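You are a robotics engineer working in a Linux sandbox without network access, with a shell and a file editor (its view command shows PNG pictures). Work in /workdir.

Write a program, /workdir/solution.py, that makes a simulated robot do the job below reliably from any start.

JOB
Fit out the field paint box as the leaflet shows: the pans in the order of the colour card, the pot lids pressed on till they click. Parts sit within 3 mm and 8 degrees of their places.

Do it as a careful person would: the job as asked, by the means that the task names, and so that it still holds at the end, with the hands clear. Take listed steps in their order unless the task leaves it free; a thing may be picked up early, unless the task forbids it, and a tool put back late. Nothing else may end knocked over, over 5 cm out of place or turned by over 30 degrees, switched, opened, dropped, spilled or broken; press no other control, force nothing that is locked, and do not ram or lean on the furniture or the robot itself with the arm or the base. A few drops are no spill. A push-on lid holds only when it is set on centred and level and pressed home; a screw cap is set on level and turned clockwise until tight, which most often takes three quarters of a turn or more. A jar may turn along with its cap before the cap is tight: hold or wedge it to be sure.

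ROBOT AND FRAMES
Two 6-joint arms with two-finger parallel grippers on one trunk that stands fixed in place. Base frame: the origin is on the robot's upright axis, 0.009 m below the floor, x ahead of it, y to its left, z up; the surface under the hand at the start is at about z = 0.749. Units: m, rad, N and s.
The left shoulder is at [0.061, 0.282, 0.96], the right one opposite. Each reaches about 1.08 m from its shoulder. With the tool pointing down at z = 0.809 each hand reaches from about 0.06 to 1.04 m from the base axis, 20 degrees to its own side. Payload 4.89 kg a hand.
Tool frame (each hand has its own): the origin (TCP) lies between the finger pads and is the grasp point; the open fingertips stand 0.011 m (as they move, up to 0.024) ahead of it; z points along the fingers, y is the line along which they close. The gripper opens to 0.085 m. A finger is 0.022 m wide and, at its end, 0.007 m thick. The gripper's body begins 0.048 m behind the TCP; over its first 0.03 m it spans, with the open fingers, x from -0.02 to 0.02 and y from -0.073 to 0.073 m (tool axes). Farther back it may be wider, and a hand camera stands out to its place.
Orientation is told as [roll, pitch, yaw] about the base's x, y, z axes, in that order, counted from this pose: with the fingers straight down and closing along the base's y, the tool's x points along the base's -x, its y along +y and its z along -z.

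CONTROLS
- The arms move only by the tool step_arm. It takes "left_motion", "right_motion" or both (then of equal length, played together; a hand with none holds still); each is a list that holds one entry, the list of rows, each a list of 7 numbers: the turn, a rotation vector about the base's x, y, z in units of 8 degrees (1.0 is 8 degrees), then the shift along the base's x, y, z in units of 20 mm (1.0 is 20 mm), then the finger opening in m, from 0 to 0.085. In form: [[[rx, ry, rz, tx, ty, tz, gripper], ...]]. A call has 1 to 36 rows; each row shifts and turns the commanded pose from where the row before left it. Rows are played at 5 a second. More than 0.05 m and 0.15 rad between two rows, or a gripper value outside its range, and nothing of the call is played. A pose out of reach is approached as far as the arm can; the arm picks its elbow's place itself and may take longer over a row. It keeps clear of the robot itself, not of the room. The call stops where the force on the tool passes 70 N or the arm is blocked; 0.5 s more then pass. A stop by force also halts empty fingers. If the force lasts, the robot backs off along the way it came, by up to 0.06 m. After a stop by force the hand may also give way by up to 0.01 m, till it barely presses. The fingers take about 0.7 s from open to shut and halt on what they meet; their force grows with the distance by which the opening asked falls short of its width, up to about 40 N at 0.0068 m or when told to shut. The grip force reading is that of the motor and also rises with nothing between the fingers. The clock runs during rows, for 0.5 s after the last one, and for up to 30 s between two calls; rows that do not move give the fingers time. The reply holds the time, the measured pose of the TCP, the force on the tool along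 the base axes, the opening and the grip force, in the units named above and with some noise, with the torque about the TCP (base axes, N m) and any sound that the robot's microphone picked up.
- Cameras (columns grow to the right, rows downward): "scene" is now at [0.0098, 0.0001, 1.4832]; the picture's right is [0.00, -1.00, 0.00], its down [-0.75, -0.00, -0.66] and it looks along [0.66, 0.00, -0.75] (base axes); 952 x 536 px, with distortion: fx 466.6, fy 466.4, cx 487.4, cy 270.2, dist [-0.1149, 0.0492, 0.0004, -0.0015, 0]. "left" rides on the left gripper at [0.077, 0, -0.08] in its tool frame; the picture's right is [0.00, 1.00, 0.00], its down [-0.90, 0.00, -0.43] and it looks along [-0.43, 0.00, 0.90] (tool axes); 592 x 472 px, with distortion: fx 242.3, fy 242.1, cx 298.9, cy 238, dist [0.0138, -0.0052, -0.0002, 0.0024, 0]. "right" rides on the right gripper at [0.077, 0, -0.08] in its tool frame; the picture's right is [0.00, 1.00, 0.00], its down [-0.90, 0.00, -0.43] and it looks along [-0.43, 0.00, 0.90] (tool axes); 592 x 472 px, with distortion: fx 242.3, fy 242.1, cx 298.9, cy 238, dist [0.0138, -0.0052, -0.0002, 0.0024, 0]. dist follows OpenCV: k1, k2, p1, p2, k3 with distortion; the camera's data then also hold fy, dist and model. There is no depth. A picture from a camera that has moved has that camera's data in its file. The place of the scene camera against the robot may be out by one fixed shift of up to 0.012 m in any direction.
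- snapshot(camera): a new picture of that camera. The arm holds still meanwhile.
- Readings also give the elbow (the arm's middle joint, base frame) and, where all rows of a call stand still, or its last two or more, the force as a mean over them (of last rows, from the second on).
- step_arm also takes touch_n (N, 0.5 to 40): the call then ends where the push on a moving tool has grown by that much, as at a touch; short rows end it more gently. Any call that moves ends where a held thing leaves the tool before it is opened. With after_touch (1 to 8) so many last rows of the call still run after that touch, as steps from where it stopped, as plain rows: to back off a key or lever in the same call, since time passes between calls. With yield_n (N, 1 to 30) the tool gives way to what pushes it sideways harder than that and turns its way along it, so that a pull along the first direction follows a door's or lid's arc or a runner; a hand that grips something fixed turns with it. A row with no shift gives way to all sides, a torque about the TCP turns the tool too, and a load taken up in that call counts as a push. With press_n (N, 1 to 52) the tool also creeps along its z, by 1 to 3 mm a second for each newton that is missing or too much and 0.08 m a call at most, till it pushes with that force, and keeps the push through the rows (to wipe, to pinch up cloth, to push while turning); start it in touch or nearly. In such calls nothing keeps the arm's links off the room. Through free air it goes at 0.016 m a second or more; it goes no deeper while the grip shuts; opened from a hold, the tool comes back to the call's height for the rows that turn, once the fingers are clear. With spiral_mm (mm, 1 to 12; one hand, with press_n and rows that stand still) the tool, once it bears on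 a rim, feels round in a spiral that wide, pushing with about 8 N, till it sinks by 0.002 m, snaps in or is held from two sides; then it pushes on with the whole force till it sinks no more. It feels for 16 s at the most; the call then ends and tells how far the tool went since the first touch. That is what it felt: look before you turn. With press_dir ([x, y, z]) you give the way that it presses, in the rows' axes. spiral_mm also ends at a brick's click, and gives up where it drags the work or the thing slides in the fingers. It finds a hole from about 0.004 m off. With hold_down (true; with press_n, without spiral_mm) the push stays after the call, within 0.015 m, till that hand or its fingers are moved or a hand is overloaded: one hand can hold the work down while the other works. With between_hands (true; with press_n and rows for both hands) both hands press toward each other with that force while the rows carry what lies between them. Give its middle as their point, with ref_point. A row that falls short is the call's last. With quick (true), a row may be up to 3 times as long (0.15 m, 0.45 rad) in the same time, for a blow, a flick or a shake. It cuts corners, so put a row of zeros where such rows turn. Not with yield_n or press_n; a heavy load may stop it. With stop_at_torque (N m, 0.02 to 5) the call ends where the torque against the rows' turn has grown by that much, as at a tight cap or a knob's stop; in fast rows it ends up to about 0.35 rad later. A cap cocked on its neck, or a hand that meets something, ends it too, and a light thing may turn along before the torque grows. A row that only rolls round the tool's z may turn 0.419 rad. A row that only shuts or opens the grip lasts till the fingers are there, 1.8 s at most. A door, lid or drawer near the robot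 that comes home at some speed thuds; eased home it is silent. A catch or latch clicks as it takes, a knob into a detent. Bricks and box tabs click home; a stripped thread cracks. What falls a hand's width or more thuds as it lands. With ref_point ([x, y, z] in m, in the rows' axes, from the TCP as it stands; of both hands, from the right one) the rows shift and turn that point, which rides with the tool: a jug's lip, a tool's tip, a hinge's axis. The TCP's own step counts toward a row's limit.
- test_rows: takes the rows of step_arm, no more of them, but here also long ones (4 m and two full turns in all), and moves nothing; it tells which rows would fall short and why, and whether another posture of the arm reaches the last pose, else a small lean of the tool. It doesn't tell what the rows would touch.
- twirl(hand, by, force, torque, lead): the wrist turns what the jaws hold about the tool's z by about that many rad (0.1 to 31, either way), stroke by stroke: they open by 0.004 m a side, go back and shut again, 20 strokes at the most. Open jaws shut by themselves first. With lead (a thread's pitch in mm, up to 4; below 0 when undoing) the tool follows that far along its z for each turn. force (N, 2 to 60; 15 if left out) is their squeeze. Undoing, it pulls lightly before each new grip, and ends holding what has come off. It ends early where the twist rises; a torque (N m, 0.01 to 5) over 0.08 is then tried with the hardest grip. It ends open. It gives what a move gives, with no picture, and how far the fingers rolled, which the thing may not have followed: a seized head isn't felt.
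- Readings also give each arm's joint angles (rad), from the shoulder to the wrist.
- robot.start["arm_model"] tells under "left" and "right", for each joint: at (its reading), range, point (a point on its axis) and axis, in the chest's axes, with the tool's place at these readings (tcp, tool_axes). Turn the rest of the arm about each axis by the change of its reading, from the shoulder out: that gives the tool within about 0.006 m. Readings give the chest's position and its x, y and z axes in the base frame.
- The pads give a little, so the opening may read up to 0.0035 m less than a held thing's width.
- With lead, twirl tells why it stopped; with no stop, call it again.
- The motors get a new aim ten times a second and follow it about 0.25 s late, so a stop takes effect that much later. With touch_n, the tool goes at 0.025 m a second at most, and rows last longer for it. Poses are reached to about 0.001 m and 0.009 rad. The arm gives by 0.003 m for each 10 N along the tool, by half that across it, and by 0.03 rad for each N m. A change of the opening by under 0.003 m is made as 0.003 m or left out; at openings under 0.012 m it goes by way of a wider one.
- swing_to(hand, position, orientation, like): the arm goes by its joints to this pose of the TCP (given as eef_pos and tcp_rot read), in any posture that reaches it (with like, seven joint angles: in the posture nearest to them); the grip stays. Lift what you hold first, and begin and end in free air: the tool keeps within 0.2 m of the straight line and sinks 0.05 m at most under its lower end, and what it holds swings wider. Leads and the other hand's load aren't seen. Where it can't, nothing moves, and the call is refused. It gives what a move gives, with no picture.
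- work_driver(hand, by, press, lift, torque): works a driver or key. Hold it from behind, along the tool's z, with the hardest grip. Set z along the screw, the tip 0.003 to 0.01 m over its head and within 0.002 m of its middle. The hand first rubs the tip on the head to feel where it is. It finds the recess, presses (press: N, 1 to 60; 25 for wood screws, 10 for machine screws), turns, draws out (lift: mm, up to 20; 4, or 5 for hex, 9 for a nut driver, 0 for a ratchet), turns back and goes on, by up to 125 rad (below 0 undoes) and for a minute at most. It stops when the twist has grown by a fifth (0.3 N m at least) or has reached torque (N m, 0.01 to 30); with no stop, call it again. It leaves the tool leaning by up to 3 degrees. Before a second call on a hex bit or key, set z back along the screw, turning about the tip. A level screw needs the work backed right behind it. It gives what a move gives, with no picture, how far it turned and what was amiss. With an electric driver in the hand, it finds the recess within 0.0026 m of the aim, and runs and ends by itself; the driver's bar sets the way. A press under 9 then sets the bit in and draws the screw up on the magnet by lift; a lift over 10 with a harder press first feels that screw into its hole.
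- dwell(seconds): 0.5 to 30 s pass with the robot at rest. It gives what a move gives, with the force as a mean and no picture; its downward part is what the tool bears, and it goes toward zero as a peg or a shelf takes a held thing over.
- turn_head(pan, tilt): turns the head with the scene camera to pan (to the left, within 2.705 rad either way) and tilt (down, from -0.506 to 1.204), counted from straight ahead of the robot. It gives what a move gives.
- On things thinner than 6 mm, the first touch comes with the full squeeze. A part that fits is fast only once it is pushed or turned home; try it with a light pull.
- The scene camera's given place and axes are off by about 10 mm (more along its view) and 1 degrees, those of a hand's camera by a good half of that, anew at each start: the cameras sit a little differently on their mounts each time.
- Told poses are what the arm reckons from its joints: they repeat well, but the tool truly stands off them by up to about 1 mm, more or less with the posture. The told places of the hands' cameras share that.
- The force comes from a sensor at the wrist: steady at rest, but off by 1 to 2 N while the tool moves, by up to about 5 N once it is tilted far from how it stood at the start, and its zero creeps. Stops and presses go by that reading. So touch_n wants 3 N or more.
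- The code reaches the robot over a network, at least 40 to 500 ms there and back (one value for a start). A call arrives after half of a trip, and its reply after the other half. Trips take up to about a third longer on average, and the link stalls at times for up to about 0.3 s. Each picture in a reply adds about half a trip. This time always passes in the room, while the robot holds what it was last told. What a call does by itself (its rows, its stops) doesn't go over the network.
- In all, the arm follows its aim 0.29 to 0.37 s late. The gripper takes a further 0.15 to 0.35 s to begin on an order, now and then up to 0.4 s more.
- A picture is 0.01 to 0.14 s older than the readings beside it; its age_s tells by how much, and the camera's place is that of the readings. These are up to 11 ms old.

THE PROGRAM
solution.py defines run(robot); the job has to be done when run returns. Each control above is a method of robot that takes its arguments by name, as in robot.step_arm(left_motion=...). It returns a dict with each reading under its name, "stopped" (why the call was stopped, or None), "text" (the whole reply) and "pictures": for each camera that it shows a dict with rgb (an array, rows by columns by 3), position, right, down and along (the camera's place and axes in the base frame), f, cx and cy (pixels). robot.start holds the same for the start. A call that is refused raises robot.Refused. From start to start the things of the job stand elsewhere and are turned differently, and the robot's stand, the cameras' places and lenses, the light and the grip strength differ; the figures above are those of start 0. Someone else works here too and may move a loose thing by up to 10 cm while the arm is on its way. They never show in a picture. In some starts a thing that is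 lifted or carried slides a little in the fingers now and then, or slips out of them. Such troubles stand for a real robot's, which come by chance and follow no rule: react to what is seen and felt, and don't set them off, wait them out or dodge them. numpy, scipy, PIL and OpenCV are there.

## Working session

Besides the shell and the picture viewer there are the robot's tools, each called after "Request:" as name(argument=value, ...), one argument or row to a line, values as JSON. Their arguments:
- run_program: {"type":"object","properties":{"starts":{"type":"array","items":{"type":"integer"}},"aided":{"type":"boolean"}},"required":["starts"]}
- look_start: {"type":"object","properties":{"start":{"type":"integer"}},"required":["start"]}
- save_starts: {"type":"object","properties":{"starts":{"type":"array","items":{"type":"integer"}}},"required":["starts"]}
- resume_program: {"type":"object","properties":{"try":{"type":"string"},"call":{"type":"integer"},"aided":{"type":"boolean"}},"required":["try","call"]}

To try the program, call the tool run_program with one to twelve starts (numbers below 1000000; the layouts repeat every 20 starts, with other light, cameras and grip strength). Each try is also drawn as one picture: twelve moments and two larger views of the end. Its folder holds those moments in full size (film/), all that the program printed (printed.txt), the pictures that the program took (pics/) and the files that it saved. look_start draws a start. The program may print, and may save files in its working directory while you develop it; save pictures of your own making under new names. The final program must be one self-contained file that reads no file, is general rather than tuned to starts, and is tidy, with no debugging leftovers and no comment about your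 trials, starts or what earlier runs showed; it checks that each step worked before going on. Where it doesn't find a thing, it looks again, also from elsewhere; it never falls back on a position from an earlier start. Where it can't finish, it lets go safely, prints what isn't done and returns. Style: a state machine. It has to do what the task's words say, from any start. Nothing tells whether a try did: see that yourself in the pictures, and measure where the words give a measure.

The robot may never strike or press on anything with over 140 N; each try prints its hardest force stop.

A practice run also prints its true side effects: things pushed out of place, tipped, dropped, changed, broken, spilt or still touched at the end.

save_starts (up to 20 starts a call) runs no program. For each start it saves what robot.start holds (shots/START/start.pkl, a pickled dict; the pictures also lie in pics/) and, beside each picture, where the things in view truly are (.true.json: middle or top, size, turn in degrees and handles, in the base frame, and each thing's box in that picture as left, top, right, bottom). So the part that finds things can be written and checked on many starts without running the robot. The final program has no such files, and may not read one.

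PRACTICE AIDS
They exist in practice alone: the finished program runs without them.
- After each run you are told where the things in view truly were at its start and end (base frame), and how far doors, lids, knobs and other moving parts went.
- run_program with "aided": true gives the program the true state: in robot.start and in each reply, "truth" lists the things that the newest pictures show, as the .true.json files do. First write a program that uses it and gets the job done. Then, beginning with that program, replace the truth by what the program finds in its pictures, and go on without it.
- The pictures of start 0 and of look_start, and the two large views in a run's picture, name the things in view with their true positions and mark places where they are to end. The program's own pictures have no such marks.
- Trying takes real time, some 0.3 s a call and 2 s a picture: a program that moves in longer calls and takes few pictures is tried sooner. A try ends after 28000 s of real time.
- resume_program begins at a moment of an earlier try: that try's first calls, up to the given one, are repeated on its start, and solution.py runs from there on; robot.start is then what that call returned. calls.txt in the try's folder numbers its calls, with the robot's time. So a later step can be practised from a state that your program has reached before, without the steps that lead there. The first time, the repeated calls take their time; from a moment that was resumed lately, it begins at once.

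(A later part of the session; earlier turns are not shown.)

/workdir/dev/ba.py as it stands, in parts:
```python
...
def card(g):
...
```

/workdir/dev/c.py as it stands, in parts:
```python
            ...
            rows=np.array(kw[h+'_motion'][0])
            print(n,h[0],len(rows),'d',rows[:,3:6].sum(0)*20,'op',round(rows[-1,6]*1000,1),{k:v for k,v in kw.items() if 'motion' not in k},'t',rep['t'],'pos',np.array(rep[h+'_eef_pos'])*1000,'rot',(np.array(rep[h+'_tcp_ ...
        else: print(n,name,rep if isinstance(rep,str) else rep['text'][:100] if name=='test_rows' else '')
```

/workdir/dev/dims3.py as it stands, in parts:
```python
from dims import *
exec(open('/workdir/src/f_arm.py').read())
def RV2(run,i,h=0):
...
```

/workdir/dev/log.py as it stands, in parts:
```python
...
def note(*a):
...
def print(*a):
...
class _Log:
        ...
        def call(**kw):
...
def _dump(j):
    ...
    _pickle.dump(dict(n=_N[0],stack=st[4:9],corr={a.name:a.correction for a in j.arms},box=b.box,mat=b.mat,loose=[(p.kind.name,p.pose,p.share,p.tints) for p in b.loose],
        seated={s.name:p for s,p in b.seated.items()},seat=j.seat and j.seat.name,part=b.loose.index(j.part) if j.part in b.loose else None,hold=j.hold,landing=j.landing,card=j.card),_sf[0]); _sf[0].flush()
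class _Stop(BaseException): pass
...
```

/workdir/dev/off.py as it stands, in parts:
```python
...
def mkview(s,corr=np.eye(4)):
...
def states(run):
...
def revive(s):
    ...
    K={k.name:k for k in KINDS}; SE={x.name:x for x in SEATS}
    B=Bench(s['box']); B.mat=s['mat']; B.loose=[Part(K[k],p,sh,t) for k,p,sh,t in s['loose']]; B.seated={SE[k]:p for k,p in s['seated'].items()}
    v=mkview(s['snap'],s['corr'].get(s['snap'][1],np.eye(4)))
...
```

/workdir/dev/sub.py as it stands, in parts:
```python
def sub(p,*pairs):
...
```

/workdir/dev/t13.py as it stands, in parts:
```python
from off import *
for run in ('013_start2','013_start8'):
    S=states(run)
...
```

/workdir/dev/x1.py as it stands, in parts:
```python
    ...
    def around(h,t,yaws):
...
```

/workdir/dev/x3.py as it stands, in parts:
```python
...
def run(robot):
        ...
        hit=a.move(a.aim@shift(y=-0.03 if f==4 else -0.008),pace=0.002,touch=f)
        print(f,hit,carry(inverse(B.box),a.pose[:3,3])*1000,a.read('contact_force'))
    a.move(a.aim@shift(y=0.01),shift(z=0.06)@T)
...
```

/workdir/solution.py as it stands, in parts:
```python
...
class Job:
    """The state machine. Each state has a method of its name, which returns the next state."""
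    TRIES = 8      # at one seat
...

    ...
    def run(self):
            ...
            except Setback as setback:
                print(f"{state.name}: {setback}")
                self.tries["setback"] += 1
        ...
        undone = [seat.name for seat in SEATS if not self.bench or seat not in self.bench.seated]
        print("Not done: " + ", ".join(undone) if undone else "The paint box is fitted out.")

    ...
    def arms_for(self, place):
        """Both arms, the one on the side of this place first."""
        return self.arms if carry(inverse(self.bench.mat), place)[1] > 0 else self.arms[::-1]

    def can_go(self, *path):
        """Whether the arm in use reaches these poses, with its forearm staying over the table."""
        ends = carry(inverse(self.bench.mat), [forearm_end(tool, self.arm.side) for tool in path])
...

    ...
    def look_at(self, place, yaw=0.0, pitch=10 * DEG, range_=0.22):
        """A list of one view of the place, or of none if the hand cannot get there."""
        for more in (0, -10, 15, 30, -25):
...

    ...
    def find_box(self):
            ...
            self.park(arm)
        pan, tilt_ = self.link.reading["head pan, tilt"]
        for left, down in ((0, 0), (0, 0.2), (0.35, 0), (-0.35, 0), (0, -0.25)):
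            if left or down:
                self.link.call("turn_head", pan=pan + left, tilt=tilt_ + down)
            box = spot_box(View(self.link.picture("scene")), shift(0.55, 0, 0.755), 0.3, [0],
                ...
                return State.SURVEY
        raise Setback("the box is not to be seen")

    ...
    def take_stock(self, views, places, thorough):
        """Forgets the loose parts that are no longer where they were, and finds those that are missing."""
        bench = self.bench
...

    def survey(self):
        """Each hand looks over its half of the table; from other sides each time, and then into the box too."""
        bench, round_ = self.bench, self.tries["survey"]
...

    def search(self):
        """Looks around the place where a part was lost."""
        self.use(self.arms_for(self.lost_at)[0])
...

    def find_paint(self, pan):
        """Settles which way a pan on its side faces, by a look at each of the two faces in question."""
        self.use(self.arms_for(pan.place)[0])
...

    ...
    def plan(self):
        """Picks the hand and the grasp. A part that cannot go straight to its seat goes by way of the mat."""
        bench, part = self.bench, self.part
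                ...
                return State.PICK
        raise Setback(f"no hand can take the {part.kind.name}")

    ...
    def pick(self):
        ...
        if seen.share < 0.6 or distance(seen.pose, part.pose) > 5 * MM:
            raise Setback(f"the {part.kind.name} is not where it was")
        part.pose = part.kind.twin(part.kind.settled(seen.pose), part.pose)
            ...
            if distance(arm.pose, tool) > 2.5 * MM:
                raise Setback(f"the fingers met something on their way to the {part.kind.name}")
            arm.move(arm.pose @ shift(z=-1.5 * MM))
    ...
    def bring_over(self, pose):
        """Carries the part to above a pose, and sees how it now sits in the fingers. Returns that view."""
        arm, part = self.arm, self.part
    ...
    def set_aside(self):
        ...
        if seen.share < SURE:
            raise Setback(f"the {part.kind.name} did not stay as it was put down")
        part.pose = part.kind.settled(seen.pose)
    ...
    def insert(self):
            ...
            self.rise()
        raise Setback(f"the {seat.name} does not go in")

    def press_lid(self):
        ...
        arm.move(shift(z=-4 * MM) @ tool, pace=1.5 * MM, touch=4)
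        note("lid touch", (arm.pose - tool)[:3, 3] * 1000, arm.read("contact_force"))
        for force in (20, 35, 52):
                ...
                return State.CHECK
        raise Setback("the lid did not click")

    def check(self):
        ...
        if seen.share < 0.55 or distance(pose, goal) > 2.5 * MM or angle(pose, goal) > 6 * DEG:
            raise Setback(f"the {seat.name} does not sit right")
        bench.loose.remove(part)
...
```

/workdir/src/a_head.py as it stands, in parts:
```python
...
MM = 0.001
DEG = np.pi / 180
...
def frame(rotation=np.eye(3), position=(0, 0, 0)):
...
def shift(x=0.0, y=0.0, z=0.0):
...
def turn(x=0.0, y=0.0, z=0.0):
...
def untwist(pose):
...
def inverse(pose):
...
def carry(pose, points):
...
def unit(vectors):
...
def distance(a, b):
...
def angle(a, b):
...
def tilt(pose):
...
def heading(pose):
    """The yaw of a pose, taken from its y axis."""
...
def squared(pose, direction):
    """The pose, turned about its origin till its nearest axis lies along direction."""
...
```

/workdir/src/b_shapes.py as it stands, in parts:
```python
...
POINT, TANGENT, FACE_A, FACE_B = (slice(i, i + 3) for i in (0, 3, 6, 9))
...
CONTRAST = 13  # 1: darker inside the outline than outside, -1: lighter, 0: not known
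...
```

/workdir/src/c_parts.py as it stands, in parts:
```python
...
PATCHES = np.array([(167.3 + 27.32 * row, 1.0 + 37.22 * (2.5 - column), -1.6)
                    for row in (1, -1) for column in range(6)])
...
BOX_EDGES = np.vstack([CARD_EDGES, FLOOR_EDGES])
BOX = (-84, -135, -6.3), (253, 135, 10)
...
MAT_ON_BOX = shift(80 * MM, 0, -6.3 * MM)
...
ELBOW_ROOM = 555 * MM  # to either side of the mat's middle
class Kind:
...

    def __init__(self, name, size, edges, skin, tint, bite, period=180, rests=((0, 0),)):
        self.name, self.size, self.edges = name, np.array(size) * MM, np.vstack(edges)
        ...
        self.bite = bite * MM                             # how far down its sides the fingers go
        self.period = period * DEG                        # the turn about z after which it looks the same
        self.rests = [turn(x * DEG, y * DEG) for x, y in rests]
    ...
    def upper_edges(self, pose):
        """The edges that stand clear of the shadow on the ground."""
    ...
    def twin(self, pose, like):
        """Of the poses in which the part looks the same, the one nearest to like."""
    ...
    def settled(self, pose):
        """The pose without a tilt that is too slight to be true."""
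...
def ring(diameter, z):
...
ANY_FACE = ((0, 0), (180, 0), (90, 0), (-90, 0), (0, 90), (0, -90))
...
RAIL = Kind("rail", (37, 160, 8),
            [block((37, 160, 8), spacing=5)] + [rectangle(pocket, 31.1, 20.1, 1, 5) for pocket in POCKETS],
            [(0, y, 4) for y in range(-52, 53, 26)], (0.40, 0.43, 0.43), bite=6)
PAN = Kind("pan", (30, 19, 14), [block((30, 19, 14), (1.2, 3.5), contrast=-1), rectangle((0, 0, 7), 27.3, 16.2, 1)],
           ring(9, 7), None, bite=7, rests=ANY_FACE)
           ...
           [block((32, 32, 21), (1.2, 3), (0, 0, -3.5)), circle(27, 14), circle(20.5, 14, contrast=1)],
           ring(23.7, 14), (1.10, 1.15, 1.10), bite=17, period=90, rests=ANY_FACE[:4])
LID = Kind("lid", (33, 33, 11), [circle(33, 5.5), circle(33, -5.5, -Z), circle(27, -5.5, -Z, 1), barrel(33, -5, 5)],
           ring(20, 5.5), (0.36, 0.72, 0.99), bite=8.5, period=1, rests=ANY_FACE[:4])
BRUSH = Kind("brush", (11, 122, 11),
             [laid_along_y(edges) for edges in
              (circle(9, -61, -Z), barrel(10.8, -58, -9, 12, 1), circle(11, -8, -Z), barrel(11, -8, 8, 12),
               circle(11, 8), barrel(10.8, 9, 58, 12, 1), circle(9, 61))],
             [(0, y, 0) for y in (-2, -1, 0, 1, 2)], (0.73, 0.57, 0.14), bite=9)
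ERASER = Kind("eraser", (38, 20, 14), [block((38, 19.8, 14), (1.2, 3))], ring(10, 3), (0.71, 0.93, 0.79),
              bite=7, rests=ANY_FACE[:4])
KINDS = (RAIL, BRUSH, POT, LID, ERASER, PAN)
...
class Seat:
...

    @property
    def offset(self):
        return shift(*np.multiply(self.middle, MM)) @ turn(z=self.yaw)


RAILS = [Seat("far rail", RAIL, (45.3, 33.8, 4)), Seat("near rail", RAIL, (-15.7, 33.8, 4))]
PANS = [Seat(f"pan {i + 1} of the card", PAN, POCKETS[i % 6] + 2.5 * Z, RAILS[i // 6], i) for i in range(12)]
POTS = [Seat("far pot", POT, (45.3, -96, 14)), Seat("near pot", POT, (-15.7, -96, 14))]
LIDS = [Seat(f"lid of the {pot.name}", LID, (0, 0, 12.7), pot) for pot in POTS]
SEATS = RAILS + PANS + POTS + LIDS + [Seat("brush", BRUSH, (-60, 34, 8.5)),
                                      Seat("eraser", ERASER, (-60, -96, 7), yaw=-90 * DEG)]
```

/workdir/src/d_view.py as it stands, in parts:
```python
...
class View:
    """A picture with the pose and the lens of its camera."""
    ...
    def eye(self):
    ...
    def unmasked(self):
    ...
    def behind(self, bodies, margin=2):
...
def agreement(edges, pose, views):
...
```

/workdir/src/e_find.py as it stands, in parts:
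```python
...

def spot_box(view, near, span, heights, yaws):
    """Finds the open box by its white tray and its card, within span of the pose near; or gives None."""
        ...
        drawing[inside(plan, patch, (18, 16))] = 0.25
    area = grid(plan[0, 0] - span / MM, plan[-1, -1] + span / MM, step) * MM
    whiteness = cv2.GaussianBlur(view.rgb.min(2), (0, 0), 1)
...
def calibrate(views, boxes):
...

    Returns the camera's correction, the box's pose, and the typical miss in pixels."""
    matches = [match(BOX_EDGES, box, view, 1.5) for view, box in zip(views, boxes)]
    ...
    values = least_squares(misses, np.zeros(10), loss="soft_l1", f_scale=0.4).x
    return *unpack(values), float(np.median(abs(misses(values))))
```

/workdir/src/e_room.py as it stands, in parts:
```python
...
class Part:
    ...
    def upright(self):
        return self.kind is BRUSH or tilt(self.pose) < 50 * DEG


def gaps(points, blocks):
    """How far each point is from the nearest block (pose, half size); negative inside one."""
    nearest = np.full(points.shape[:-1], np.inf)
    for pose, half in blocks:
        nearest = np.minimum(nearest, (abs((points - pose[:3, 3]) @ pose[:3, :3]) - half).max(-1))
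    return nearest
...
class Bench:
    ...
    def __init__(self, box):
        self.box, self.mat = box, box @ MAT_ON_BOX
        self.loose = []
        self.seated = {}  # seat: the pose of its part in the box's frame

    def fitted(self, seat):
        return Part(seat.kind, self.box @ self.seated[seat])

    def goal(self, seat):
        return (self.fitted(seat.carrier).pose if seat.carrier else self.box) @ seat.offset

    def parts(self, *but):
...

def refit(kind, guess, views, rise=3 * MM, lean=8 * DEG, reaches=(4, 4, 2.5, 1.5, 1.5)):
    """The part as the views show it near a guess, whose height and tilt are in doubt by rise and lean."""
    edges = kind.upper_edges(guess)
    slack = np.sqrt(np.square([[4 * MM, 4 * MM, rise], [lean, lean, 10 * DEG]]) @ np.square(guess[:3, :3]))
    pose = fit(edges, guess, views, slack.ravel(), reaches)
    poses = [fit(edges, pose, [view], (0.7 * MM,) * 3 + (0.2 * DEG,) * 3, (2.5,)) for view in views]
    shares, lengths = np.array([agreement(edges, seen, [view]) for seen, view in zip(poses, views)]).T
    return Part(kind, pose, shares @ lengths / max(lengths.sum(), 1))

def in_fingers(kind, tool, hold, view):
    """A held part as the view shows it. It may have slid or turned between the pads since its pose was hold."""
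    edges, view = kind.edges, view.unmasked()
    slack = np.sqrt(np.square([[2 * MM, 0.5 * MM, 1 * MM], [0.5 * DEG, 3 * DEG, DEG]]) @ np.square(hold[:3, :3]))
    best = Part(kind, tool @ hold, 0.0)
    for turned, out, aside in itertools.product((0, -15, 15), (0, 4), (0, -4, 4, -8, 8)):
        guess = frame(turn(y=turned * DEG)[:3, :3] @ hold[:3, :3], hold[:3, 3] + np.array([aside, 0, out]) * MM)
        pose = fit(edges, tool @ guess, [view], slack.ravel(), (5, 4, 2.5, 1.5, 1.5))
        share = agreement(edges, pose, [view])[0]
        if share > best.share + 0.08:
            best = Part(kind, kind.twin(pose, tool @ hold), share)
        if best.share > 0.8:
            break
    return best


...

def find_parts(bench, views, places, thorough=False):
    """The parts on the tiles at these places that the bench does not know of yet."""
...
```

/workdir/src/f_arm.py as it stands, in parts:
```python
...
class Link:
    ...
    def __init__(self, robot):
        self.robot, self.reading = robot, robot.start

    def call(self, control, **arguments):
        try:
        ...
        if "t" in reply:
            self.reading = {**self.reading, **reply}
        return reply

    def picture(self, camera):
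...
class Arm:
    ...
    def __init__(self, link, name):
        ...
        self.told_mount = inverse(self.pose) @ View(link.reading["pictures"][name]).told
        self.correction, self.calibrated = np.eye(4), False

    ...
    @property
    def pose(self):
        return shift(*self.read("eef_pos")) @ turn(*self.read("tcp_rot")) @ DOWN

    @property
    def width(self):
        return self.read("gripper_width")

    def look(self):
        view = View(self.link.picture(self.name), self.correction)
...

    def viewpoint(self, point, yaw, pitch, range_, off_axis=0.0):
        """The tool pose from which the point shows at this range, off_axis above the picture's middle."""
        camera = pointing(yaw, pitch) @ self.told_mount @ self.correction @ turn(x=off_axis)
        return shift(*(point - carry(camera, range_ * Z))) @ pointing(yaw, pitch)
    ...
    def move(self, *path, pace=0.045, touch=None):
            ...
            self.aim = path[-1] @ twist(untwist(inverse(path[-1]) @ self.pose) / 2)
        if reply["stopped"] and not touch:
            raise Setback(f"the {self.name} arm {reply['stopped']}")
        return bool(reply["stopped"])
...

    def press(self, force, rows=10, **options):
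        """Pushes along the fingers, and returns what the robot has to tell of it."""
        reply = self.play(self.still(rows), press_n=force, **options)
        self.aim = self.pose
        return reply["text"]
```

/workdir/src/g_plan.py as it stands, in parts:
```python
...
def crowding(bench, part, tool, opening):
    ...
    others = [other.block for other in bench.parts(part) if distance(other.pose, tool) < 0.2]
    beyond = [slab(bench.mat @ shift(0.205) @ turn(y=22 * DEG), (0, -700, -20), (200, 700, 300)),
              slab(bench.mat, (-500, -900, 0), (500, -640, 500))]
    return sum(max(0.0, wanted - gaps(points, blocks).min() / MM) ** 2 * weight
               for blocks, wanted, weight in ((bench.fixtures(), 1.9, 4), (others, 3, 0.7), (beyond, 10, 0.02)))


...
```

```bash
cd /workdir && cp -r src tmp/src_013 && cd dev && python3 - <<'E'
from sub import sub
sub('c_parts.py',
('''    def __init__(self, name, size, edges, skin, tint, bite, period=180, rests=((0, 0),)):''',
 '''    def __init__(self, name, size, edges, skin, tint, bite, squash=0.0, hollow=0.0, period=180, rests=((0, 0),)):'''),
('''        self.period = period''','''        self.squash = squash * MM                         # how far each pad sinks into it
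        self.hollow = hollow * MM                         # how far another part can sink into its top
        self.period = period'''),
('(0.40, 0.43, 0.43), bite=6)','(0.40, 0.43, 0.43), bite=6, hollow=4.5)'),
('bite=17, period=90','bite=17, hollow=8.5, period=90'),
('bite=7, rests=ANY_FACE[:4])','bite=7, squash=1, rests=ANY_FACE[:4])'),
('''    def offset(self):
        return shift(*np.multiply(self.middle, MM)) @ turn(z=self.yaw)
''','''    def pose(self):
        """In the box's frame."""
        base = self.carrier.pose if self.carrier else np.eye(4)
        return base @ shift(*np.multiply(self.middle, MM)) @ turn(z=self.yaw)
'''),
('(0, 0, 12.7)','(0, 0, 11.1)'))
sub('e_find.py',
('def spot_box(view, near, span, heights, yaws):','def spot_box(view, near, span, heights, yaws, seated):'),
('''    area = grid(plan''','''    for seat in seated:
        drawing[inside(carry(inverse(seat.pose), plan * MM), (0, 0), seat.kind.size[:2] / 2)] = 0.3
    area = grid(plan'''))
sub('e_room.py',
('''    @property
    def upright(self):''','''    @property
    def stump(self):
        """The block into which no other part can reach."""
        return self.pose @ shift(z=-self.kind.hollow / 2), (self.kind.size - self.kind.hollow * Z) / 2

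    @property
    def upright(self):'''),
('''        return self.kind is BRUSH or tilt(self.pose) < 50 * DEG
''','''        return self.kind is BRUSH or tilt(self.pose) < 50 * DEG

    def is_at(self, goal):
        """Whether it sits at the goal, with a margin for what the pictures cannot tell."""
        off = abs(carry(inverse(goal), self.place))
        near = np.hypot(*off[:2]) < 2 * MM and off[2] < (3 if self.kind is LID else 2) * MM
        return near and angle(self.kind.twin(self.pose, goal), goal) < 5.5 * DEG
'''),
('''        self.loose = []
        self.seated = {}  # seat: the pose of its part in the box's frame

    def fitted(self, seat):
        return Part(seat.kind, self.box @ self.seated[seat])

    def goal(self, seat):
        return (self.fitted(seat.carrier).pose if seat.carrier else self.box) @ seat.offset
''','''        self.loose = []   # parts
        self.seated = []  # seats that have their parts

    def fitted(self, seat):
        return Part(seat.kind, self.box @ seat.pose)

    def open_seats(self):
        """The seats that can take a part now, in the leaflet's order."""
        return [seat for seat in SEATS if seat not in self.seated and seat.carrier in (None, *self.seated)]
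'''),
('''    edges, view = kind.edges, view.unmasked()
    slack = np.sqrt(np.square([[2 * MM, 0.5 * MM, 1 * MM], [0.5 * DEG, 3 * DEG, DEG]]) @ np.square(hold[:3, :3]))
    best = Part(kind, tool @ hold, 0.0)
    for turned, out, aside in itertools.product((0, -15, 15), (0, 4), (0, -4, 4, -8, 8)):
        guess = frame(turn(y=turned * DEG)[:3, :3] @ hold[:3, :3], hold[:3, 3] + np.array([aside, 0, out]) * MM)
        pose = fit(edges, tool @ guess, [view], slack.ravel(), (5, 4, 2.5, 1.5, 1.5))
        share = agreement(edges, pose, [view])[0]
        if share > best.share + 0.08:
            best = Part(kind, kind.twin(pose, tool @ hold), share)
        if best.share > 0.8:
            break
    return best
''','''    edges, views = kind.edges.copy(), [view.unmasked()]
    edges[:, POINT] *= 1 - 2 * kind.squash / kind.size * hold[1, :3] ** 2

    def fitted(guess, millimetres, degrees, reaches):
        pose = fit(edges, tool @ guess, views, doubt(hold, millimetres, degrees), reaches)
        return Part(kind, kind.twin(pose, tool @ hold), agreement(edges, pose, views)[0])

    best = fitted(hold, (0.3, 0.3, 0.03), (0.1, 0.1, 0.5), (1.5, 1.5))
    least = best.share + 0.08
    for turned, out, aside in itertools.product((0, -15, 15), (0, 4), (0, -4, 4, -8, 8)):
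        if best.share > 0.9:
            break
        guess = frame(turn(y=turned * DEG)[:3, :3] @ hold[:3, :3], hold[:3, 3] + np.array([aside, 0, out]) * MM)
        slid = fitted(guess, (2, 0.5, 1), (0.5, 3, 1), (5, 4, 2.5, 1.5, 1.5))
        if slid.share > least:
            best, least = slid, slid.share + 0.03
    return best
'''),
('''def refit(kind, guess, views, rise=3 * MM, lean=8 * DEG, reaches=(4, 4, 2.5, 1.5, 1.5)):
    """The part as the views show it near a guess, whose height and tilt are in doubt by rise and lean."""
    edges = kind.upper_edges(guess)
    slack = np.sqrt(np.square([[4 * MM, 4 * MM, rise], [lean, lean, 10 * DEG]]) @ np.square(guess[:3, :3]))
    pose = fit(edges, guess, views, slack.ravel(), reaches)
''','''def doubt(pose, millimetres, degrees):
    """Doubts along and about the outer axes, as slack along and about the pose's own."""
    return np.sqrt(np.square(np.array([millimetres, degrees]) * [[MM], [DEG]]) @ np.square(pose[:3, :3])).ravel()


def refit(kind, guess, views, rise=1.0, lean=2.0, reach=4.0):
    """The part as the views show it near a guess, whose height (mm) and tilt (degrees) are in doubt by so much."""
    if not views:
        return Part(kind, guess, 0.0)
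    edges = kind.upper_edges(guess)
    pose = fit(edges, guess, views, doubt(guess, (4, 4, rise), (lean, lean, 10)), (reach, reach, 2.5, 1.5, 1.5))
'''),
('''    return Part(kind, pose, shares @''','''    return Part(kind, kind.twin(pose, guess), shares @'''))
s=open('../src/e_room.py').read()
s=s[:s.index('def find_parts')]+'''def guesses(bench, views, places, thorough):
    """Where missing parts may lie on the tiles at these places: each as its kind and a rough pose."""
    kinds = [kind for kind in KINDS if bench.missing(kind)]
    for place in places + 10 * MM * Z:
        near = best_views(views, place)
        if near and all(busy(view, place) for view in near[:2]):
            grounds = [(np.r_[place[:2], height], leans) for height, leans in footings(bench, place, thorough)]
            for kind in kinds:
                found = [search_tile(kind, rest, ground, leans, near)
                         for rest in (kind.rests if thorough or kind is PAN else kind.rests[:1])
                         for ground, leans in grounds if len(leans) == 1 or thorough or kind not in (RAIL, BRUSH)]
                found.sort(key=lambda guess: -guess[0])
                yield from ((kind, pose) for score, pose in found[:6] if score > 0.52)
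    for part in map(bench.fitted, bench.open_seats()):
        if part.kind in kinds and inside(places, part.place, TILE).any():
            yield part.kind, part.pose


def find_parts(bench, views, places, thorough):
    """The parts on the tiles at these places that the bench does not know of yet."""
    views = [view.behind([part.body for part in bench.loose]) for view in views]
    candidates = []
    for kind, pose in guesses(bench, views, places, thorough):
        near = best_views(views, pose[:3, 3], 4)
        flat = angle(pose, squared(pose, Z)) < DEG and kind not in (RAIL, BRUSH)
        part = refit(kind, pose, near) if flat else refit(kind, pose, near, rise=3, lean=8)
        if part.share > SURE:
            part.pose = kind.settled(part.pose)
            if part.upright or kind is not PAN:
                part.tints = bench.tints(near, carry(part.pose, kind.skin))
            if kind is PAN or part.tints and unlikeness(part.tints, [kind.tint]) < 4:
                candidates.append(part)
    candidates.sort(key=lambda part: -part.share - 0.1 * (part.kind is RAIL))
    parts = []
    for part in candidates:
        others, outline = parts + bench.parts(), part.kind.edges[:, POINT]
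        below, core = carry(part.pose, outline) - 4 * MM * Z, carry(part.pose, outline * 0.6)
        borne = gaps(below, [other.block for other in others] + bench.fixtures()).min() < 0
        apart = gaps(core, [other.stump for other in others] + bench.fixtures()).min() > 0
        if borne and apart and sum(other.kind is part.kind for other in parts) < bench.missing(part.kind):
            parts.append(part)
    return parts


'''
open('../src/e_room.py','w').write(s)
sub('f_arm.py',
('''        self.robot, self.reading = robot, robot.start
''','''        self.robot, self.reading = robot, robot.start
        self.clicked = False
'''),
('''            self.reading = {**self.reading, **reply}
''','''            self.reading = {**self.reading, **reply}
        self.clicked |= any(sound in str(reply.get("heard")) for sound in ("click", "snap"))
'''),
('''    def look(self):''','''    @property
    def grips(self):
        """Whether something keeps the fingers from closing as far as they were told."""
        return self.width > self.opening + 1.2 * MM

    def look(self):'''),
('''        if reply["stopped"] and not touch:
''','''        if reply["stopped"] and (not touch or "left the tool" in reply["stopped"]):
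'''),
('''    def press(self, force, rows=10, **options):
        """Pushes along the fingers, and returns what the robot has to tell of it."""
        reply = self.play(self.still(rows), press_n=force, **options)
        self.aim = self.pose
        return reply["text"]
''','''    def press(self, force, **options):
        """Pushes along the fingers. The aim then lies ahead of the tool by as much as the arm gives."""
        self.play(self.still(8), press_n=force, **options)
        self.aim = self.pose @ shift(z=0.3 * MM * force)
'''))
sub('g_plan.py',
('''    beyond = [slab(bench.mat @ shift(0.205) @ turn(y=22 * DEG), (0, -700, -20), (200, 700, 300)),
              slab(bench.mat, (-500, -900, 0), (500, -640, 500))]
    return sum(max(0.0, wanted - gaps(points, blocks).min() / MM) ** 2 * weight
               for blocks, wanted, weight in ((bench.fixtures(), 1.9, 4), (others, 3, 0.7), (beyond, 10, 0.02)))
''','''    leaflet = slab(bench.mat @ shift(0.205) @ turn(y=22 * DEG), (0, -400, -20), (300, 400, 300))  # wherever it stands

    def lack(blocks, wanted):
        return max(0.0, wanted - gaps(points, blocks).min() / MM)

    return (4 * lack(bench.fixtures(), 1.9) ** 2 + 0.7 * lack(others, 3) ** 2
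            + 15 * np.log1p((lack([leaflet], 10) / 27) ** 2))
'''))
E
cat > ../src/h_job.py <<'E'
# ---------------------------------------------------------------- the job

class State(Enum):
    FIND_BOX = auto()
    SURVEY = auto()
    SEARCH = auto()
    CHOOSE = auto()
    PLAN = auto()
    PICK = auto()
    SET_ASIDE = auto()
    INSERT = auto()
    PRESS_LID = auto()
    CHECK = auto()
    RECOVER = auto()
    INSPECT = auto()
    FINISH = auto()
    DONE = auto()


class Job:
    """The state machine. Each state has a method of its name, which returns the next state."""
    TRIES = 8      # at one seat
    DETOURS = 16   # with parts that are tipped over or in the way
    SURVEYS = 5    # for what is missing
    SETBACKS = 40  # in all

    def __init__(self, robot):
        self.link = Link(robot)
        self.arms = [Arm(self.link, "left"), Arm(self.link, "right")]
        self.arm = self.arms[0]
        self.bench = self.first_sight = self.mat_on_box = None
        self.seat = self.part = self.grasp = self.landing = self.lost_at = None
        self.hold = None  # the pose of the part in the tool's frame, while it is held
        self.box_lost = False
        self.card = [[] for _ in PATCHES]
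        self.tries = Counter()
        self.pressed, self.given_up = set(), set()

    def run(self):
        state = State.FIND_BOX
        while state is not State.DONE:
            try:
                state = getattr(self, state.name.lower())()
            except Setback as setback:
                print(f"{state.name}: {setback}")
                self.tries["setback"] += 1
                hopeless = state is State.FIND_BOX or self.tries["setback"] > self.SETBACKS
                state = State.DONE if state is State.FINISH else State.FINISH if hopeless else State.RECOVER
        undone = [seat.name for seat in SEATS if not self.bench or seat not in self.bench.seated]
        print("Not done: " + ", ".join(undone) if undone else "The paint box is fitted out.")

    # ---- moving about

    def park(self, arm):
        arm.opening = NARROW
        middle, height = self.bench.mat[1:3, 3] + (0, 0.255) if self.bench else (0.0, arm.pose[2, 3])
        arm.move(shift(0.5, middle + 0.38 * arm.side, height) @ DOWN)

    def use(self, arm):
        if arm is not self.arm:
            self.park(self.arm)
        self.arm = arm

    def arms_for(self, place):
        """Both arms, the one on the side of this place first."""
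        return self.arms if carry(inverse(self.bench.mat), place)[1] > 0 else self.arms[::-1]

    def can_go(self, *path):
        """Whether the arm in use reaches these poses, with its forearm staying over the table."""
        ends = carry(inverse(self.bench.mat), [forearm_end(tool, self.arm.side) for tool in path])
        return abs(ends[:, 1]).max() < ELBOW_ROOM and self.arm.reaches(*path)

    def rise(self):
        tool = self.arm.aim
        load = tool[None, :3, 3] if self.hold is None else carry(tool @ self.hold, self.part.kind.corners)
        self.arm.move(raised(self.bench, tool, load), pace=0.02)

    def draw_back(self):
        self.arm.move(drawn_back(self.bench, self.arm.aim), pace=0.02)

    # ---- seeing

    def look_at(self, place, yaw=0, pitch=10, range_=0.22):
        """A list of one view of the place, or of none if the hand cannot get there."""
        for more in (0, -10, 15, 30, -25):
            tool = self.arm.viewpoint(place, heading(self.bench.mat) + yaw * DEG, (pitch + more) * DEG, range_)
            if crowding(self.bench, None, tool, NARROW) < 2 and self.can_go(tool):
                self.arm.opening = NARROW
                self.arm.move(tool)
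                return [self.arm.look()]
        return []

    def look_around(self, place, range_=0.19):
        """Views of a place from all around; from nearer the mat's middle, where the hand cannot get above it."""
        views = []
        for x, y in ((-1, -1), (1, -1), (1, 1), (-1, 1)):
            for inward in (0, 0.06, 0.12):
                aim = place + np.array([x, y, 0]) * 0.05 + unit(self.bench.mat[:3, 3] - place) * inward
                if seen := self.look_at(aim, -25 * y, range_=range_):
                    views += seen
                    break
        return views

    def find_box(self):
        """Finds the box roughly, with the head's camera."""
        for arm in self.arms:
            self.park(arm)
            arm.calibrated = False
        pan, nod = self.link.robot.start["head pan, tilt"]
        for left, down in ((0, 0), (0, 0.2), (0.35, 0), (-0.35, 0), (0, -0.25)):
            if left or down:
                self.link.call("turn_head", pan=pan + left, tilt=min(nod + down, 1.2))
            box = spot_box(View(self.link.picture("scene")), shift(0.55, 0, 0.755), 0.3, [0],
                           np.arange(-44, 45, 2) * DEG, self.bench.seated if self.bench else [])
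            if box is not None:
                box = squared(box, Z)
                if self.bench is None:
                    self.bench, self.first_sight = Bench(box), box
                self.bench.box, self.box_lost = box, False
                self.mat_on_box = inverse(box) @ self.first_sight @ MAT_ON_BOX
                self.mat_on_box[2, 3] = MAT_ON_BOX[2, 3]
                return State.SURVEY
        raise Setback("the box is not to be seen")

    def calibration_views(self):
        """Looks at the box from several sides, to learn where it is and how this hand's camera sits."""
        bench, views, boxes = self.bench, [], []
        for yaw, pitch, range_, x in ((0, 0, 0.27, 70), (50, -12, 0.18, 100), (90, 20, 0.19, 70),
                                      (-90, 20, 0.19, 70), (-50, -12, 0.18, 100)):
            for view in self.look_at(carry(bench.box, x * MM * X), yaw, pitch, range_):
                span, heights = (0.03, np.arange(-1, 2) * 0.005) if views else (0.12, np.arange(-4, 5) * 0.01)
                box = spot_box(view, bench.box, span, heights, np.arange(-4, 5, 2) * DEG, bench.seated)
                if box is not None:
                    bench.box = bench.box if views else squared(box, Z)
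                    views.append(view)
                    boxes.append(box)
        self.calibrate(views, boxes)
        return views

    def calibrate(self, views, boxes):
        if len(views) < 3 or (result := calibrate(views, boxes)) is None:
            self.box_lost = True
            raise Setback(f"the {self.arm.name} hand's camera does not see the box where it was")
        self.arm.correction, self.bench.box = result
        self.bench.mat = self.bench.box @ self.mat_on_box
        note("calibrated", self.bench.box[:3, 3] * 1000, heading(self.bench.box) / DEG)

    def recalibrate(self, views):
        """Refines the calibration by all views that show the box, and reads the colour card in them."""
        bench = self.bench
        boxes = [fit(BOX_EDGES, bench.box, [view], doubt(bench.box, [2] * 3, [0.3] * 3)) for view in views]
        good = [agreement(BOX_EDGES, box, [view])[0] > 0.6 for view, box in zip(views, boxes)]
        self.calibrate(*(list(itertools.compress(items, good)) for items in (views, boxes)))
        for view in views:
            view.pose = view.told @ self.arm.correction
        for tints, patch in zip(self.card, PATCHES):
            tints += bench.tints(itertools.compress(views, good), carry(bench.box, (patch + ring(16, 0)) * MM))
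        self.arm.calibrated = True

    def sight_box(self, views):
        """The pose of the box as these views show it, which evens out what the arm's reckoning is off by."""
        bench = self.bench
        views = [view.behind([part.body for part in bench.parts()]) for view in views]
        box = fit(BOX_EDGES, bench.box, views, doubt(bench.box, (1, 1, 0.3), (0.05, 0.05, 0.3)))
        share, length = agreement(BOX_EDGES, box, views)
        note("box", share, length, (box - bench.box)[:3, 3] * 1000)
        if share < 0.55 and length > 300:
            self.box_lost = True
            raise Setback("the box is not where it was")
        return squared(box, Z)

    def take_stock(self, views, places, thorough):
        """Forgets the loose parts that are no longer where they were, and finds those that are missing."""
        bench = self.bench
        for part in list(bench.loose):
            near = best_views(bench.unhidden(views, part), part.place)
            if len(near) > 1 and refit(part.kind, part.pose, near).share < SURE - 0.15:
                note("forgot", part.kind.name, carry(inverse(bench.box), part.place) * 1000)
                bench.loose.remove(part)
        found = find_parts(bench, views, places, thorough)
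        for part in found: note("found", part.kind.name, part.share, carry(inverse(bench.box), part.place) * 1000, tilt(part.pose) / DEG)
        bench.loose += found

    def survey(self):
        """Each hand looks over its half of the table; from other sides each time, and then into the box too."""
        bench, again = self.bench, self.tries["survey"]
        self.tries["survey"] += 1
        for arm in self.arms:
            self.use(arm)
            views = [] if arm.calibrated else self.calibration_views()
            for i, y in enumerate((30, 160, 290, 420) if again else (170, 365)):
                for x in (-170, -30, 110)[::-1 if i % 2 else 1]:
                    views += self.look_at(carry(bench.mat, np.array([x, y * arm.side, 0]) * MM),
                                          (0, 35, -35, 70, -70)[again % 5])
            if not arm.calibrated:
                self.recalibrate(views)
            self.sight_box(views)
            tiles = grid((-0.245, -0.015), (0.27, 0.56) if again else (0.2, 0.47), TILE).reshape(-1, 3)
            places = carry(bench.mat, tiles * [1, arm.side, 1])
            outside = gaps(places + 5 * MM * Z, [slab(bench.box, *BOX)]) > 0
            self.take_stock(views, places if again else places[outside], thorough=again > 1)
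        return State.CHOOSE

    def search(self):
        """Looks around the place where a part was lost."""
        self.use(self.arms_for(self.lost_at)[0])
        middle = np.r_[self.lost_at[:2], self.bench.mat[2, 3]]
        views = self.look_around(middle, range_=0.21)
        self.sight_box(views)
        tiles = grid((-0.15, -0.15), (0.151, 0.151), TILE).reshape(-1, 3)
        for thorough in (False, True):
            self.take_stock(views, middle + tiles[np.linalg.norm(tiles, axis=1) < 0.14], thorough)
        return State.CHOOSE

    def find_paint(self, pan):
        """Settles which way a pan on its side faces, by a look at each of the two faces in question."""
        self.use(self.arms_for(pan.place)[0])
        other_way = pan.pose @ (turn(y=np.pi) if abs(pan.pose[2, 1]) > 0.7 else turn(x=np.pi))
        views = [view for far in (0.08, -0.08) for view in self.look_at(carry(pan.pose, far * Z), range_=0.17)]
        views = self.bench.unhidden(views, pan)
        poses = [PAN.settled(refit(PAN, pose, views, lean=4).pose) for pose in (pan.pose, other_way)]
        paint = PAN.edges[PAN.edges[:, CONTRAST] > 0]
        note("paint", [agreement(paint, pose, views) for pose in poses], [tilt(pose) / DEG for pose in poses])
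        pan.pose = max(poses, key=lambda pose: np.prod(np.subtract(agreement(paint, pose, views), (0.5, 0))))

    def seen_in(self, seat, views, box, **doubts):
        """The seat's part if the views show it sitting right in the box at this pose, else None."""
        due = Part(seat.kind, box @ seat.pose)
        views = self.bench.unhidden(views, due, self.part, seat, seat.carrier)
        seen = refit(seat.kind, due.pose, views, reach=2.5, **doubts)
        seen.tints = self.bench.tints(views, carry(seen.pose, seat.kind.skin))
        note("sits", seat.name, len(views), seen.share, untwist(inverse(due.pose) @ seen.pose) * np.repeat([1000, 1 / DEG], 3))
        return seen if seen.share > 0.6 and seen.is_at(due.pose) else None

    # ---- deciding

    def colour_seats(self, pans, seats):
        """Which of these pans belongs in which of these seats, by the colour card."""
        pans = [pan for pan in pans if pan.tints]
        costs = [unlikeness(pan.tints, self.card[seat.patch]) ** 2 for seat in seats for pan in pans]
        return {seats[i]: pans[j] for i, j in zip(*linear_sum_assignment(np.reshape(costs, (len(seats), len(pans)))))}

    def part_for(self, seat):
        parts = [part for part in self.bench.loose if part.kind is seat.kind]
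        if seat.kind is PAN:
            return self.colour_seats(parts, [other for other in PANS if other not in self.bench.seated]).get(seat)
        return min(parts, key=lambda part: distance(part.pose, self.bench.fitted(seat).pose), default=None)

    def choose(self):
        """Takes up the leaflet's next step. What is tipped over or in the way is first set upright on the mat."""
        bench = self.bench
        self.part = None
        seat = next((seat for seat in bench.open_seats() if seat not in self.given_up), None)
        if seat is None:
            return State.INSPECT
        if not any(map(bench.missing, KINDS)):
            self.tries["survey"] = 1
        if bench.missing(seat.kind) and self.tries["survey"] < self.SURVEYS:
            return State.SURVEY
        due, part = bench.fitted(seat), self.part_for(seat)
        for other in bench.loose:
            in_the_way = gaps(carry(other.pose, other.kind.edges[:, POINT]), [due.block]).min() < 2 * MM
            if other is not part and in_the_way or other.kind is seat.kind and not other.upright:
                if self.tries["detour"] < self.DETOURS:
                    self.tries["detour"] += 1
                    self.seat, self.part = None, other
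                    return State.PLAN
        self.tries[seat] += 1
        if part is None or self.tries[seat] > self.TRIES:
            self.given_up.add(seat)
            return State.CHOOSE
        self.seat, self.part = seat, part
        return State.PLAN if not part.is_at(due.pose) else State.PRESS_LID if seat.kind is LID else State.CHECK

    def plan(self):
        """Picks the hand and the grasp. A part that cannot go straight to its seat goes by way of the mat."""
        bench, part = self.bench, self.part
        if part.kind is PAN and abs(part.pose[2, 2]) < 0.5:
            self.find_paint(part)
        options = []
        for grasp, (rank, arm) in itertools.product(grasps(bench, part)[:24], enumerate(self.arms_for(part.place))):
            cost = grasp.cost + rank * (1 + 30 * abs(carry(inverse(bench.mat), part.place)[1]))
            if grasp.square and self.seat:
                options.append((cost, arm, grasp, None))
            for more, landing in landings(bench, part, grasp, arm.side)[:6]:
                options.append((cost + 4 + more, arm, grasp, landing))
        out_of_reach = set()
        for cost, arm, grasp, landing in sorted(options, key=lambda option: option[0]):
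            if (arm, grasp) in out_of_reach or cost > 70:
                continue
            self.use(arm)
            tool = part.pose @ grasp.tool
            path = [drawn_back(bench, tool), tool]
            if not self.can_go(*path):
                out_of_reach.add((arm, grasp))
            elif landing is None or self.can_go(*path, shift(z=0.05) @ landing @ grasp.tool, landing @ grasp.tool):
                self.grasp, self.landing = grasp, landing
                note("plan", self.seat and self.seat.name, arm.name, cost, "yaw", heading(tool) / DEG, "lean", 180 - tilt(tool) / DEG, "aside" if landing is not None else "", len(out_of_reach))
                return State.PICK
        raise Setback(f"no hand can take the {part.kind.name}")

    # ---- handling

    def pick(self):
        bench, arm, part, grasp = self.bench, self.arm, self.part, self.grasp
        arm.opening = grasp.opening
        arm.move(drawn_back(bench, part.pose @ grasp.tool))
        views = bench.unhidden([arm.look()], part)
        seen = refit(part.kind, part.pose, views, rise=0.3, lean=0.5)
        note("pre", seen.share, (seen.place - part.place) * 1000, angle(seen.pose, part.pose) / DEG)
        if seen.share < 0.6 or distance(seen.pose, part.pose) > 5 * MM:
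            raise Setback(f"the {part.kind.name} is not where it was")
        part.pose = part.kind.settled(seen.pose) if part.kind is not BRUSH else seen.pose
        if part.kind is PAN and self.landing is None:
            part.tints += bench.tints(views, carry(part.pose, PAN.skin))
            if self.part_for(self.seat) is not part:
                return State.CHOOSE
        tool = part.pose @ grasp.tool
        if arm.move(tool @ shift(z=-25 * MM), tool, pace=5 * MM, touch=6):
            note("touched", distance(arm.pose, tool) * 1000)
            if distance(arm.pose, tool) > 2.5 * MM:
                raise Setback(f"the fingers met something on their way to the {part.kind.name}")
            arm.move(arm.pose @ shift(z=-1.5 * MM))
        arm.grip(grasp.width - 4 * MM)
        note("gripped", (arm.width - grasp.width) * 1000, arm.read("gripper_force"), arm.read("contact_force"), (arm.pose - tool)[:3, 3] * 1000)
        if abs(arm.width - grasp.width) > 2.8 * MM:
            arm.grip(grasp.opening)
            raise Setback(f"the fingers did not close on the {part.kind.name}")
        self.hold = inverse(arm.pose) @ part.pose
        self.hold[1, 3] = 0.0
        self.link.clicked = False
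        self.rise()
        return State.INSERT if self.landing is None else State.SET_ASIDE

    def bring_over(self, pose):
        """Carries the part to above a pose, and sees how it now sits in the fingers. Returns that view."""
        arm, part = self.arm, self.part
        arm.move(raised(self.bench, pose @ inverse(self.hold), carry(pose, part.kind.corners)), pace=0.025)
        if not arm.grips:
            raise Setback(f"the {part.kind.name} is no longer in the fingers")
        view = arm.look()
        seen = in_fingers(part.kind, arm.pose, self.hold, view)
        note("in hand", seen.share, untwist(inverse(arm.pose) @ seen.pose @ inverse(frame(self.hold[:3, :3]))) * np.repeat([1000, 1 / DEG], 3) - np.r_[self.hold[:3, 3] * 1000, 0, 0, 0])
        if seen.share > 0.55:
            self.hold = inverse(arm.pose) @ seen.pose
        part.pose, part.share = arm.pose @ self.hold, seen.share
        return view

    def above(self, pose):
        """How far the held part is above a pose."""
        return (self.arm.pose @ self.hold - pose)[2, 3]

    def lower(self, pose, beyond):
        """Lowers the held part to the pose and on by beyond, till it bears."""
        tool = pose @ inverse(self.hold)
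        if not self.arm.move(shift(z=20 * MM) @ tool, shift(z=10 * MM) @ tool, pace=5 * MM, touch=6):
            self.arm.move(shift(z=-beyond) @ tool, pace=1 * MM, touch=5)
        note("lowered", (self.arm.pose @ self.hold - pose)[:3, 3] * 1000, self.arm.read("contact_force"), bool(self.link.reading["stopped"]))

    def let_go(self):
        self.part.pose, self.hold = self.arm.pose @ self.hold, None
        self.arm.grip(self.grasp.width + 4 * MM)

    def put_down(self):
        """Lowers what the hand holds till it bears, right where it is, and lets go."""
        if self.arm.grips:
            drop = self.above(self.bench.mat) + 10 * MM
            self.arm.move(shift(z=-drop) @ self.arm.aim, pace=2 * MM, touch=4)
        self.let_go()

    def set_aside(self):
        bench, part = self.bench, self.part
        self.bring_over(self.landing)
        self.lower(self.landing, 5 * MM)
        self.let_go()
        self.draw_back()
        views = bench.unhidden(self.look_around(part.place), part)
        seen = refit(part.kind, self.landing, views)
        note("aside", seen.share, (seen.place - self.landing[:3, 3]) * 1000)
        if seen.share < SURE:
            raise Setback(f"the {part.kind.name} did not stay as it was put down")
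        part.pose = part.kind.settled(seen.pose)
        if part.upright:
            part.tints += bench.tints(views, carry(part.pose, part.kind.skin))
        return State.FIND_BOX if self.box_lost else State.CHOOSE

    def insert(self):
        arm, seat, kind = self.arm, self.seat, self.part.kind
        goal = self.bench.fitted(seat).pose
        for yaw in (90, -90):
            self.hold = kind.twin(self.hold, inverse(pointing(yaw * DEG)))
            if self.can_go(shift(z=0.04) @ goal @ inverse(self.hold), goal @ inverse(self.hold)):
                break
        leeway = (3.5 if kind is LID else 1.5) * MM  # a lid stands proud till it is pressed
        for easing in ({"yield_n": 2}, {"yield_n": 2}, {"spiral_mm": 3}):
            view = self.bring_over(goal)
            if self.part.share < 0.5:
                raise Setback(f"the {kind.name} sits askew in the fingers")
            goal = self.sight_box([view]) @ seat.pose
            self.lower(goal, 3 * MM)
            if leeway < self.above(goal) < leeway + 6 * MM:
                arm.press(10, **easing)
                note("nudge", easing, (arm.pose @ self.hold - goal)[:3, 3] * 1000, arm.read("contact_force"))
            if self.above(goal) < leeway:
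                self.let_go()
                self.draw_back()
                return State.PRESS_LID if kind is LID else State.CHECK
            self.rise()
        raise Setback(f"the {seat.name} does not go in")

    def press_lid(self):
        """Presses on the lid's middle with shut fingers, harder and harder till it clicks."""
        arm, bench = self.arm, self.bench
        top = carry(bench.fitted(self.seat).pose, LID.size[2] / 2 * Z)
        tool = shift(*top + fingertip(0) * Z) @ pointing(heading(arm.pose))
        arm.opening = 0.0
        arm.move(drawn_back(bench, tool))
        if not (self.link.clicked or self.seat in self.pressed):
            tool = self.sight_box([arm.look()]) @ inverse(bench.box) @ tool
            if arm.move(shift(z=10 * MM) @ tool, pace=5 * MM, touch=5):
                raise Setback("something lies on the lid")
            arm.move(shift(z=-2 * MM) @ tool, pace=1 * MM, touch=4)
            note("lid touch", (arm.pose - tool)[:3, 3] * 1000, arm.read("contact_force"))
            if (arm.pose - tool)[2, 3] > 4.5 * MM:
                raise Setback("the lid does not lie flat on its pot")
            for force in (20, 32, 43, 52):
                if not self.link.clicked:
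                    arm.press(force)
                    note("press", force, (arm.pose - tool)[:3, 3] * 1000, arm.read("contact_force"), self.link.clicked)
        if self.link.clicked:
            self.pressed.add(self.seat)
            self.link.clicked = False
        arm.move(drawn_back(bench, tool), pace=0.02)
        if self.seat not in self.pressed:
            raise Setback("the lid did not click")
        return State.CHECK

    def check(self):
        """Sees that the part sits right: by one look from where the hand is, and in doubt from all around."""
        bench, seat = self.bench, self.seat
        views = [self.arm.look()]
        if not self.seen_in(seat, views, self.sight_box(views)):
            views = self.look_around(bench.fitted(seat).place, range_=0.17)
            if not self.seen_in(seat, views, self.sight_box(views), rise=2, lean=5):
                raise Setback(f"the {seat.name} does not sit right")
        bench.loose.remove(self.part)
        bench.seated.append(seat)
        return State.CHOOSE

    def recover(self):
        """Puts down what is held, gets clear, and looks anew for what was lost."""
        bench, arm, part = self.bench, self.arm, self.part
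        if self.hold is not None and arm.grips and self.landing is None:
            self.rise()
            self.grasp.tool = inverse(self.hold)
            for _, landing in landings(bench, part, self.grasp, arm.side):
                if self.can_go(shift(z=0.05) @ landing @ self.grasp.tool, landing @ self.grasp.tool):
                    self.landing = landing
                    return State.SET_ASIDE
        if self.hold is not None:
            self.put_down()
        self.rise()
        if part in bench.loose:
            bench.loose.remove(part)
            self.lost_at, self.part = part.place, None
            return State.FIND_BOX if self.box_lost else State.SEARCH
        return State.FIND_BOX if self.box_lost else State.CHOOSE

    def inspect(self):
        """Looks over the filled box. What does not sit right or has the wrong colour is done again."""
        bench = self.bench
        views = self.look_around(bench.box[:3, 3])
        box = self.sight_box(views)
        carriers = [seat.carrier for seat in bench.seated]  # they sit right if what they carry does
        parts = {seat: self.seen_in(seat, views, box, rise=2, lean=5) for seat in bench.seated if seat not in carriers}
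        pans = {seat: part for seat, part in parts.items() if part and part.kind is PAN and part.tints}
        due = self.colour_seats(pans.values(), list(pans))
        amiss = [seat for seat, part in parts.items() if part is None or due.get(seat, part) is not part]
        for seat in amiss:
            print(f"INSPECT: the {seat.name} is not as it should be")
            bench.seated.remove(seat)
        self.tries["inspection"] += 1
        if amiss and self.tries["inspection"] < 4:
            self.lost_at = bench.fitted(amiss[0]).place
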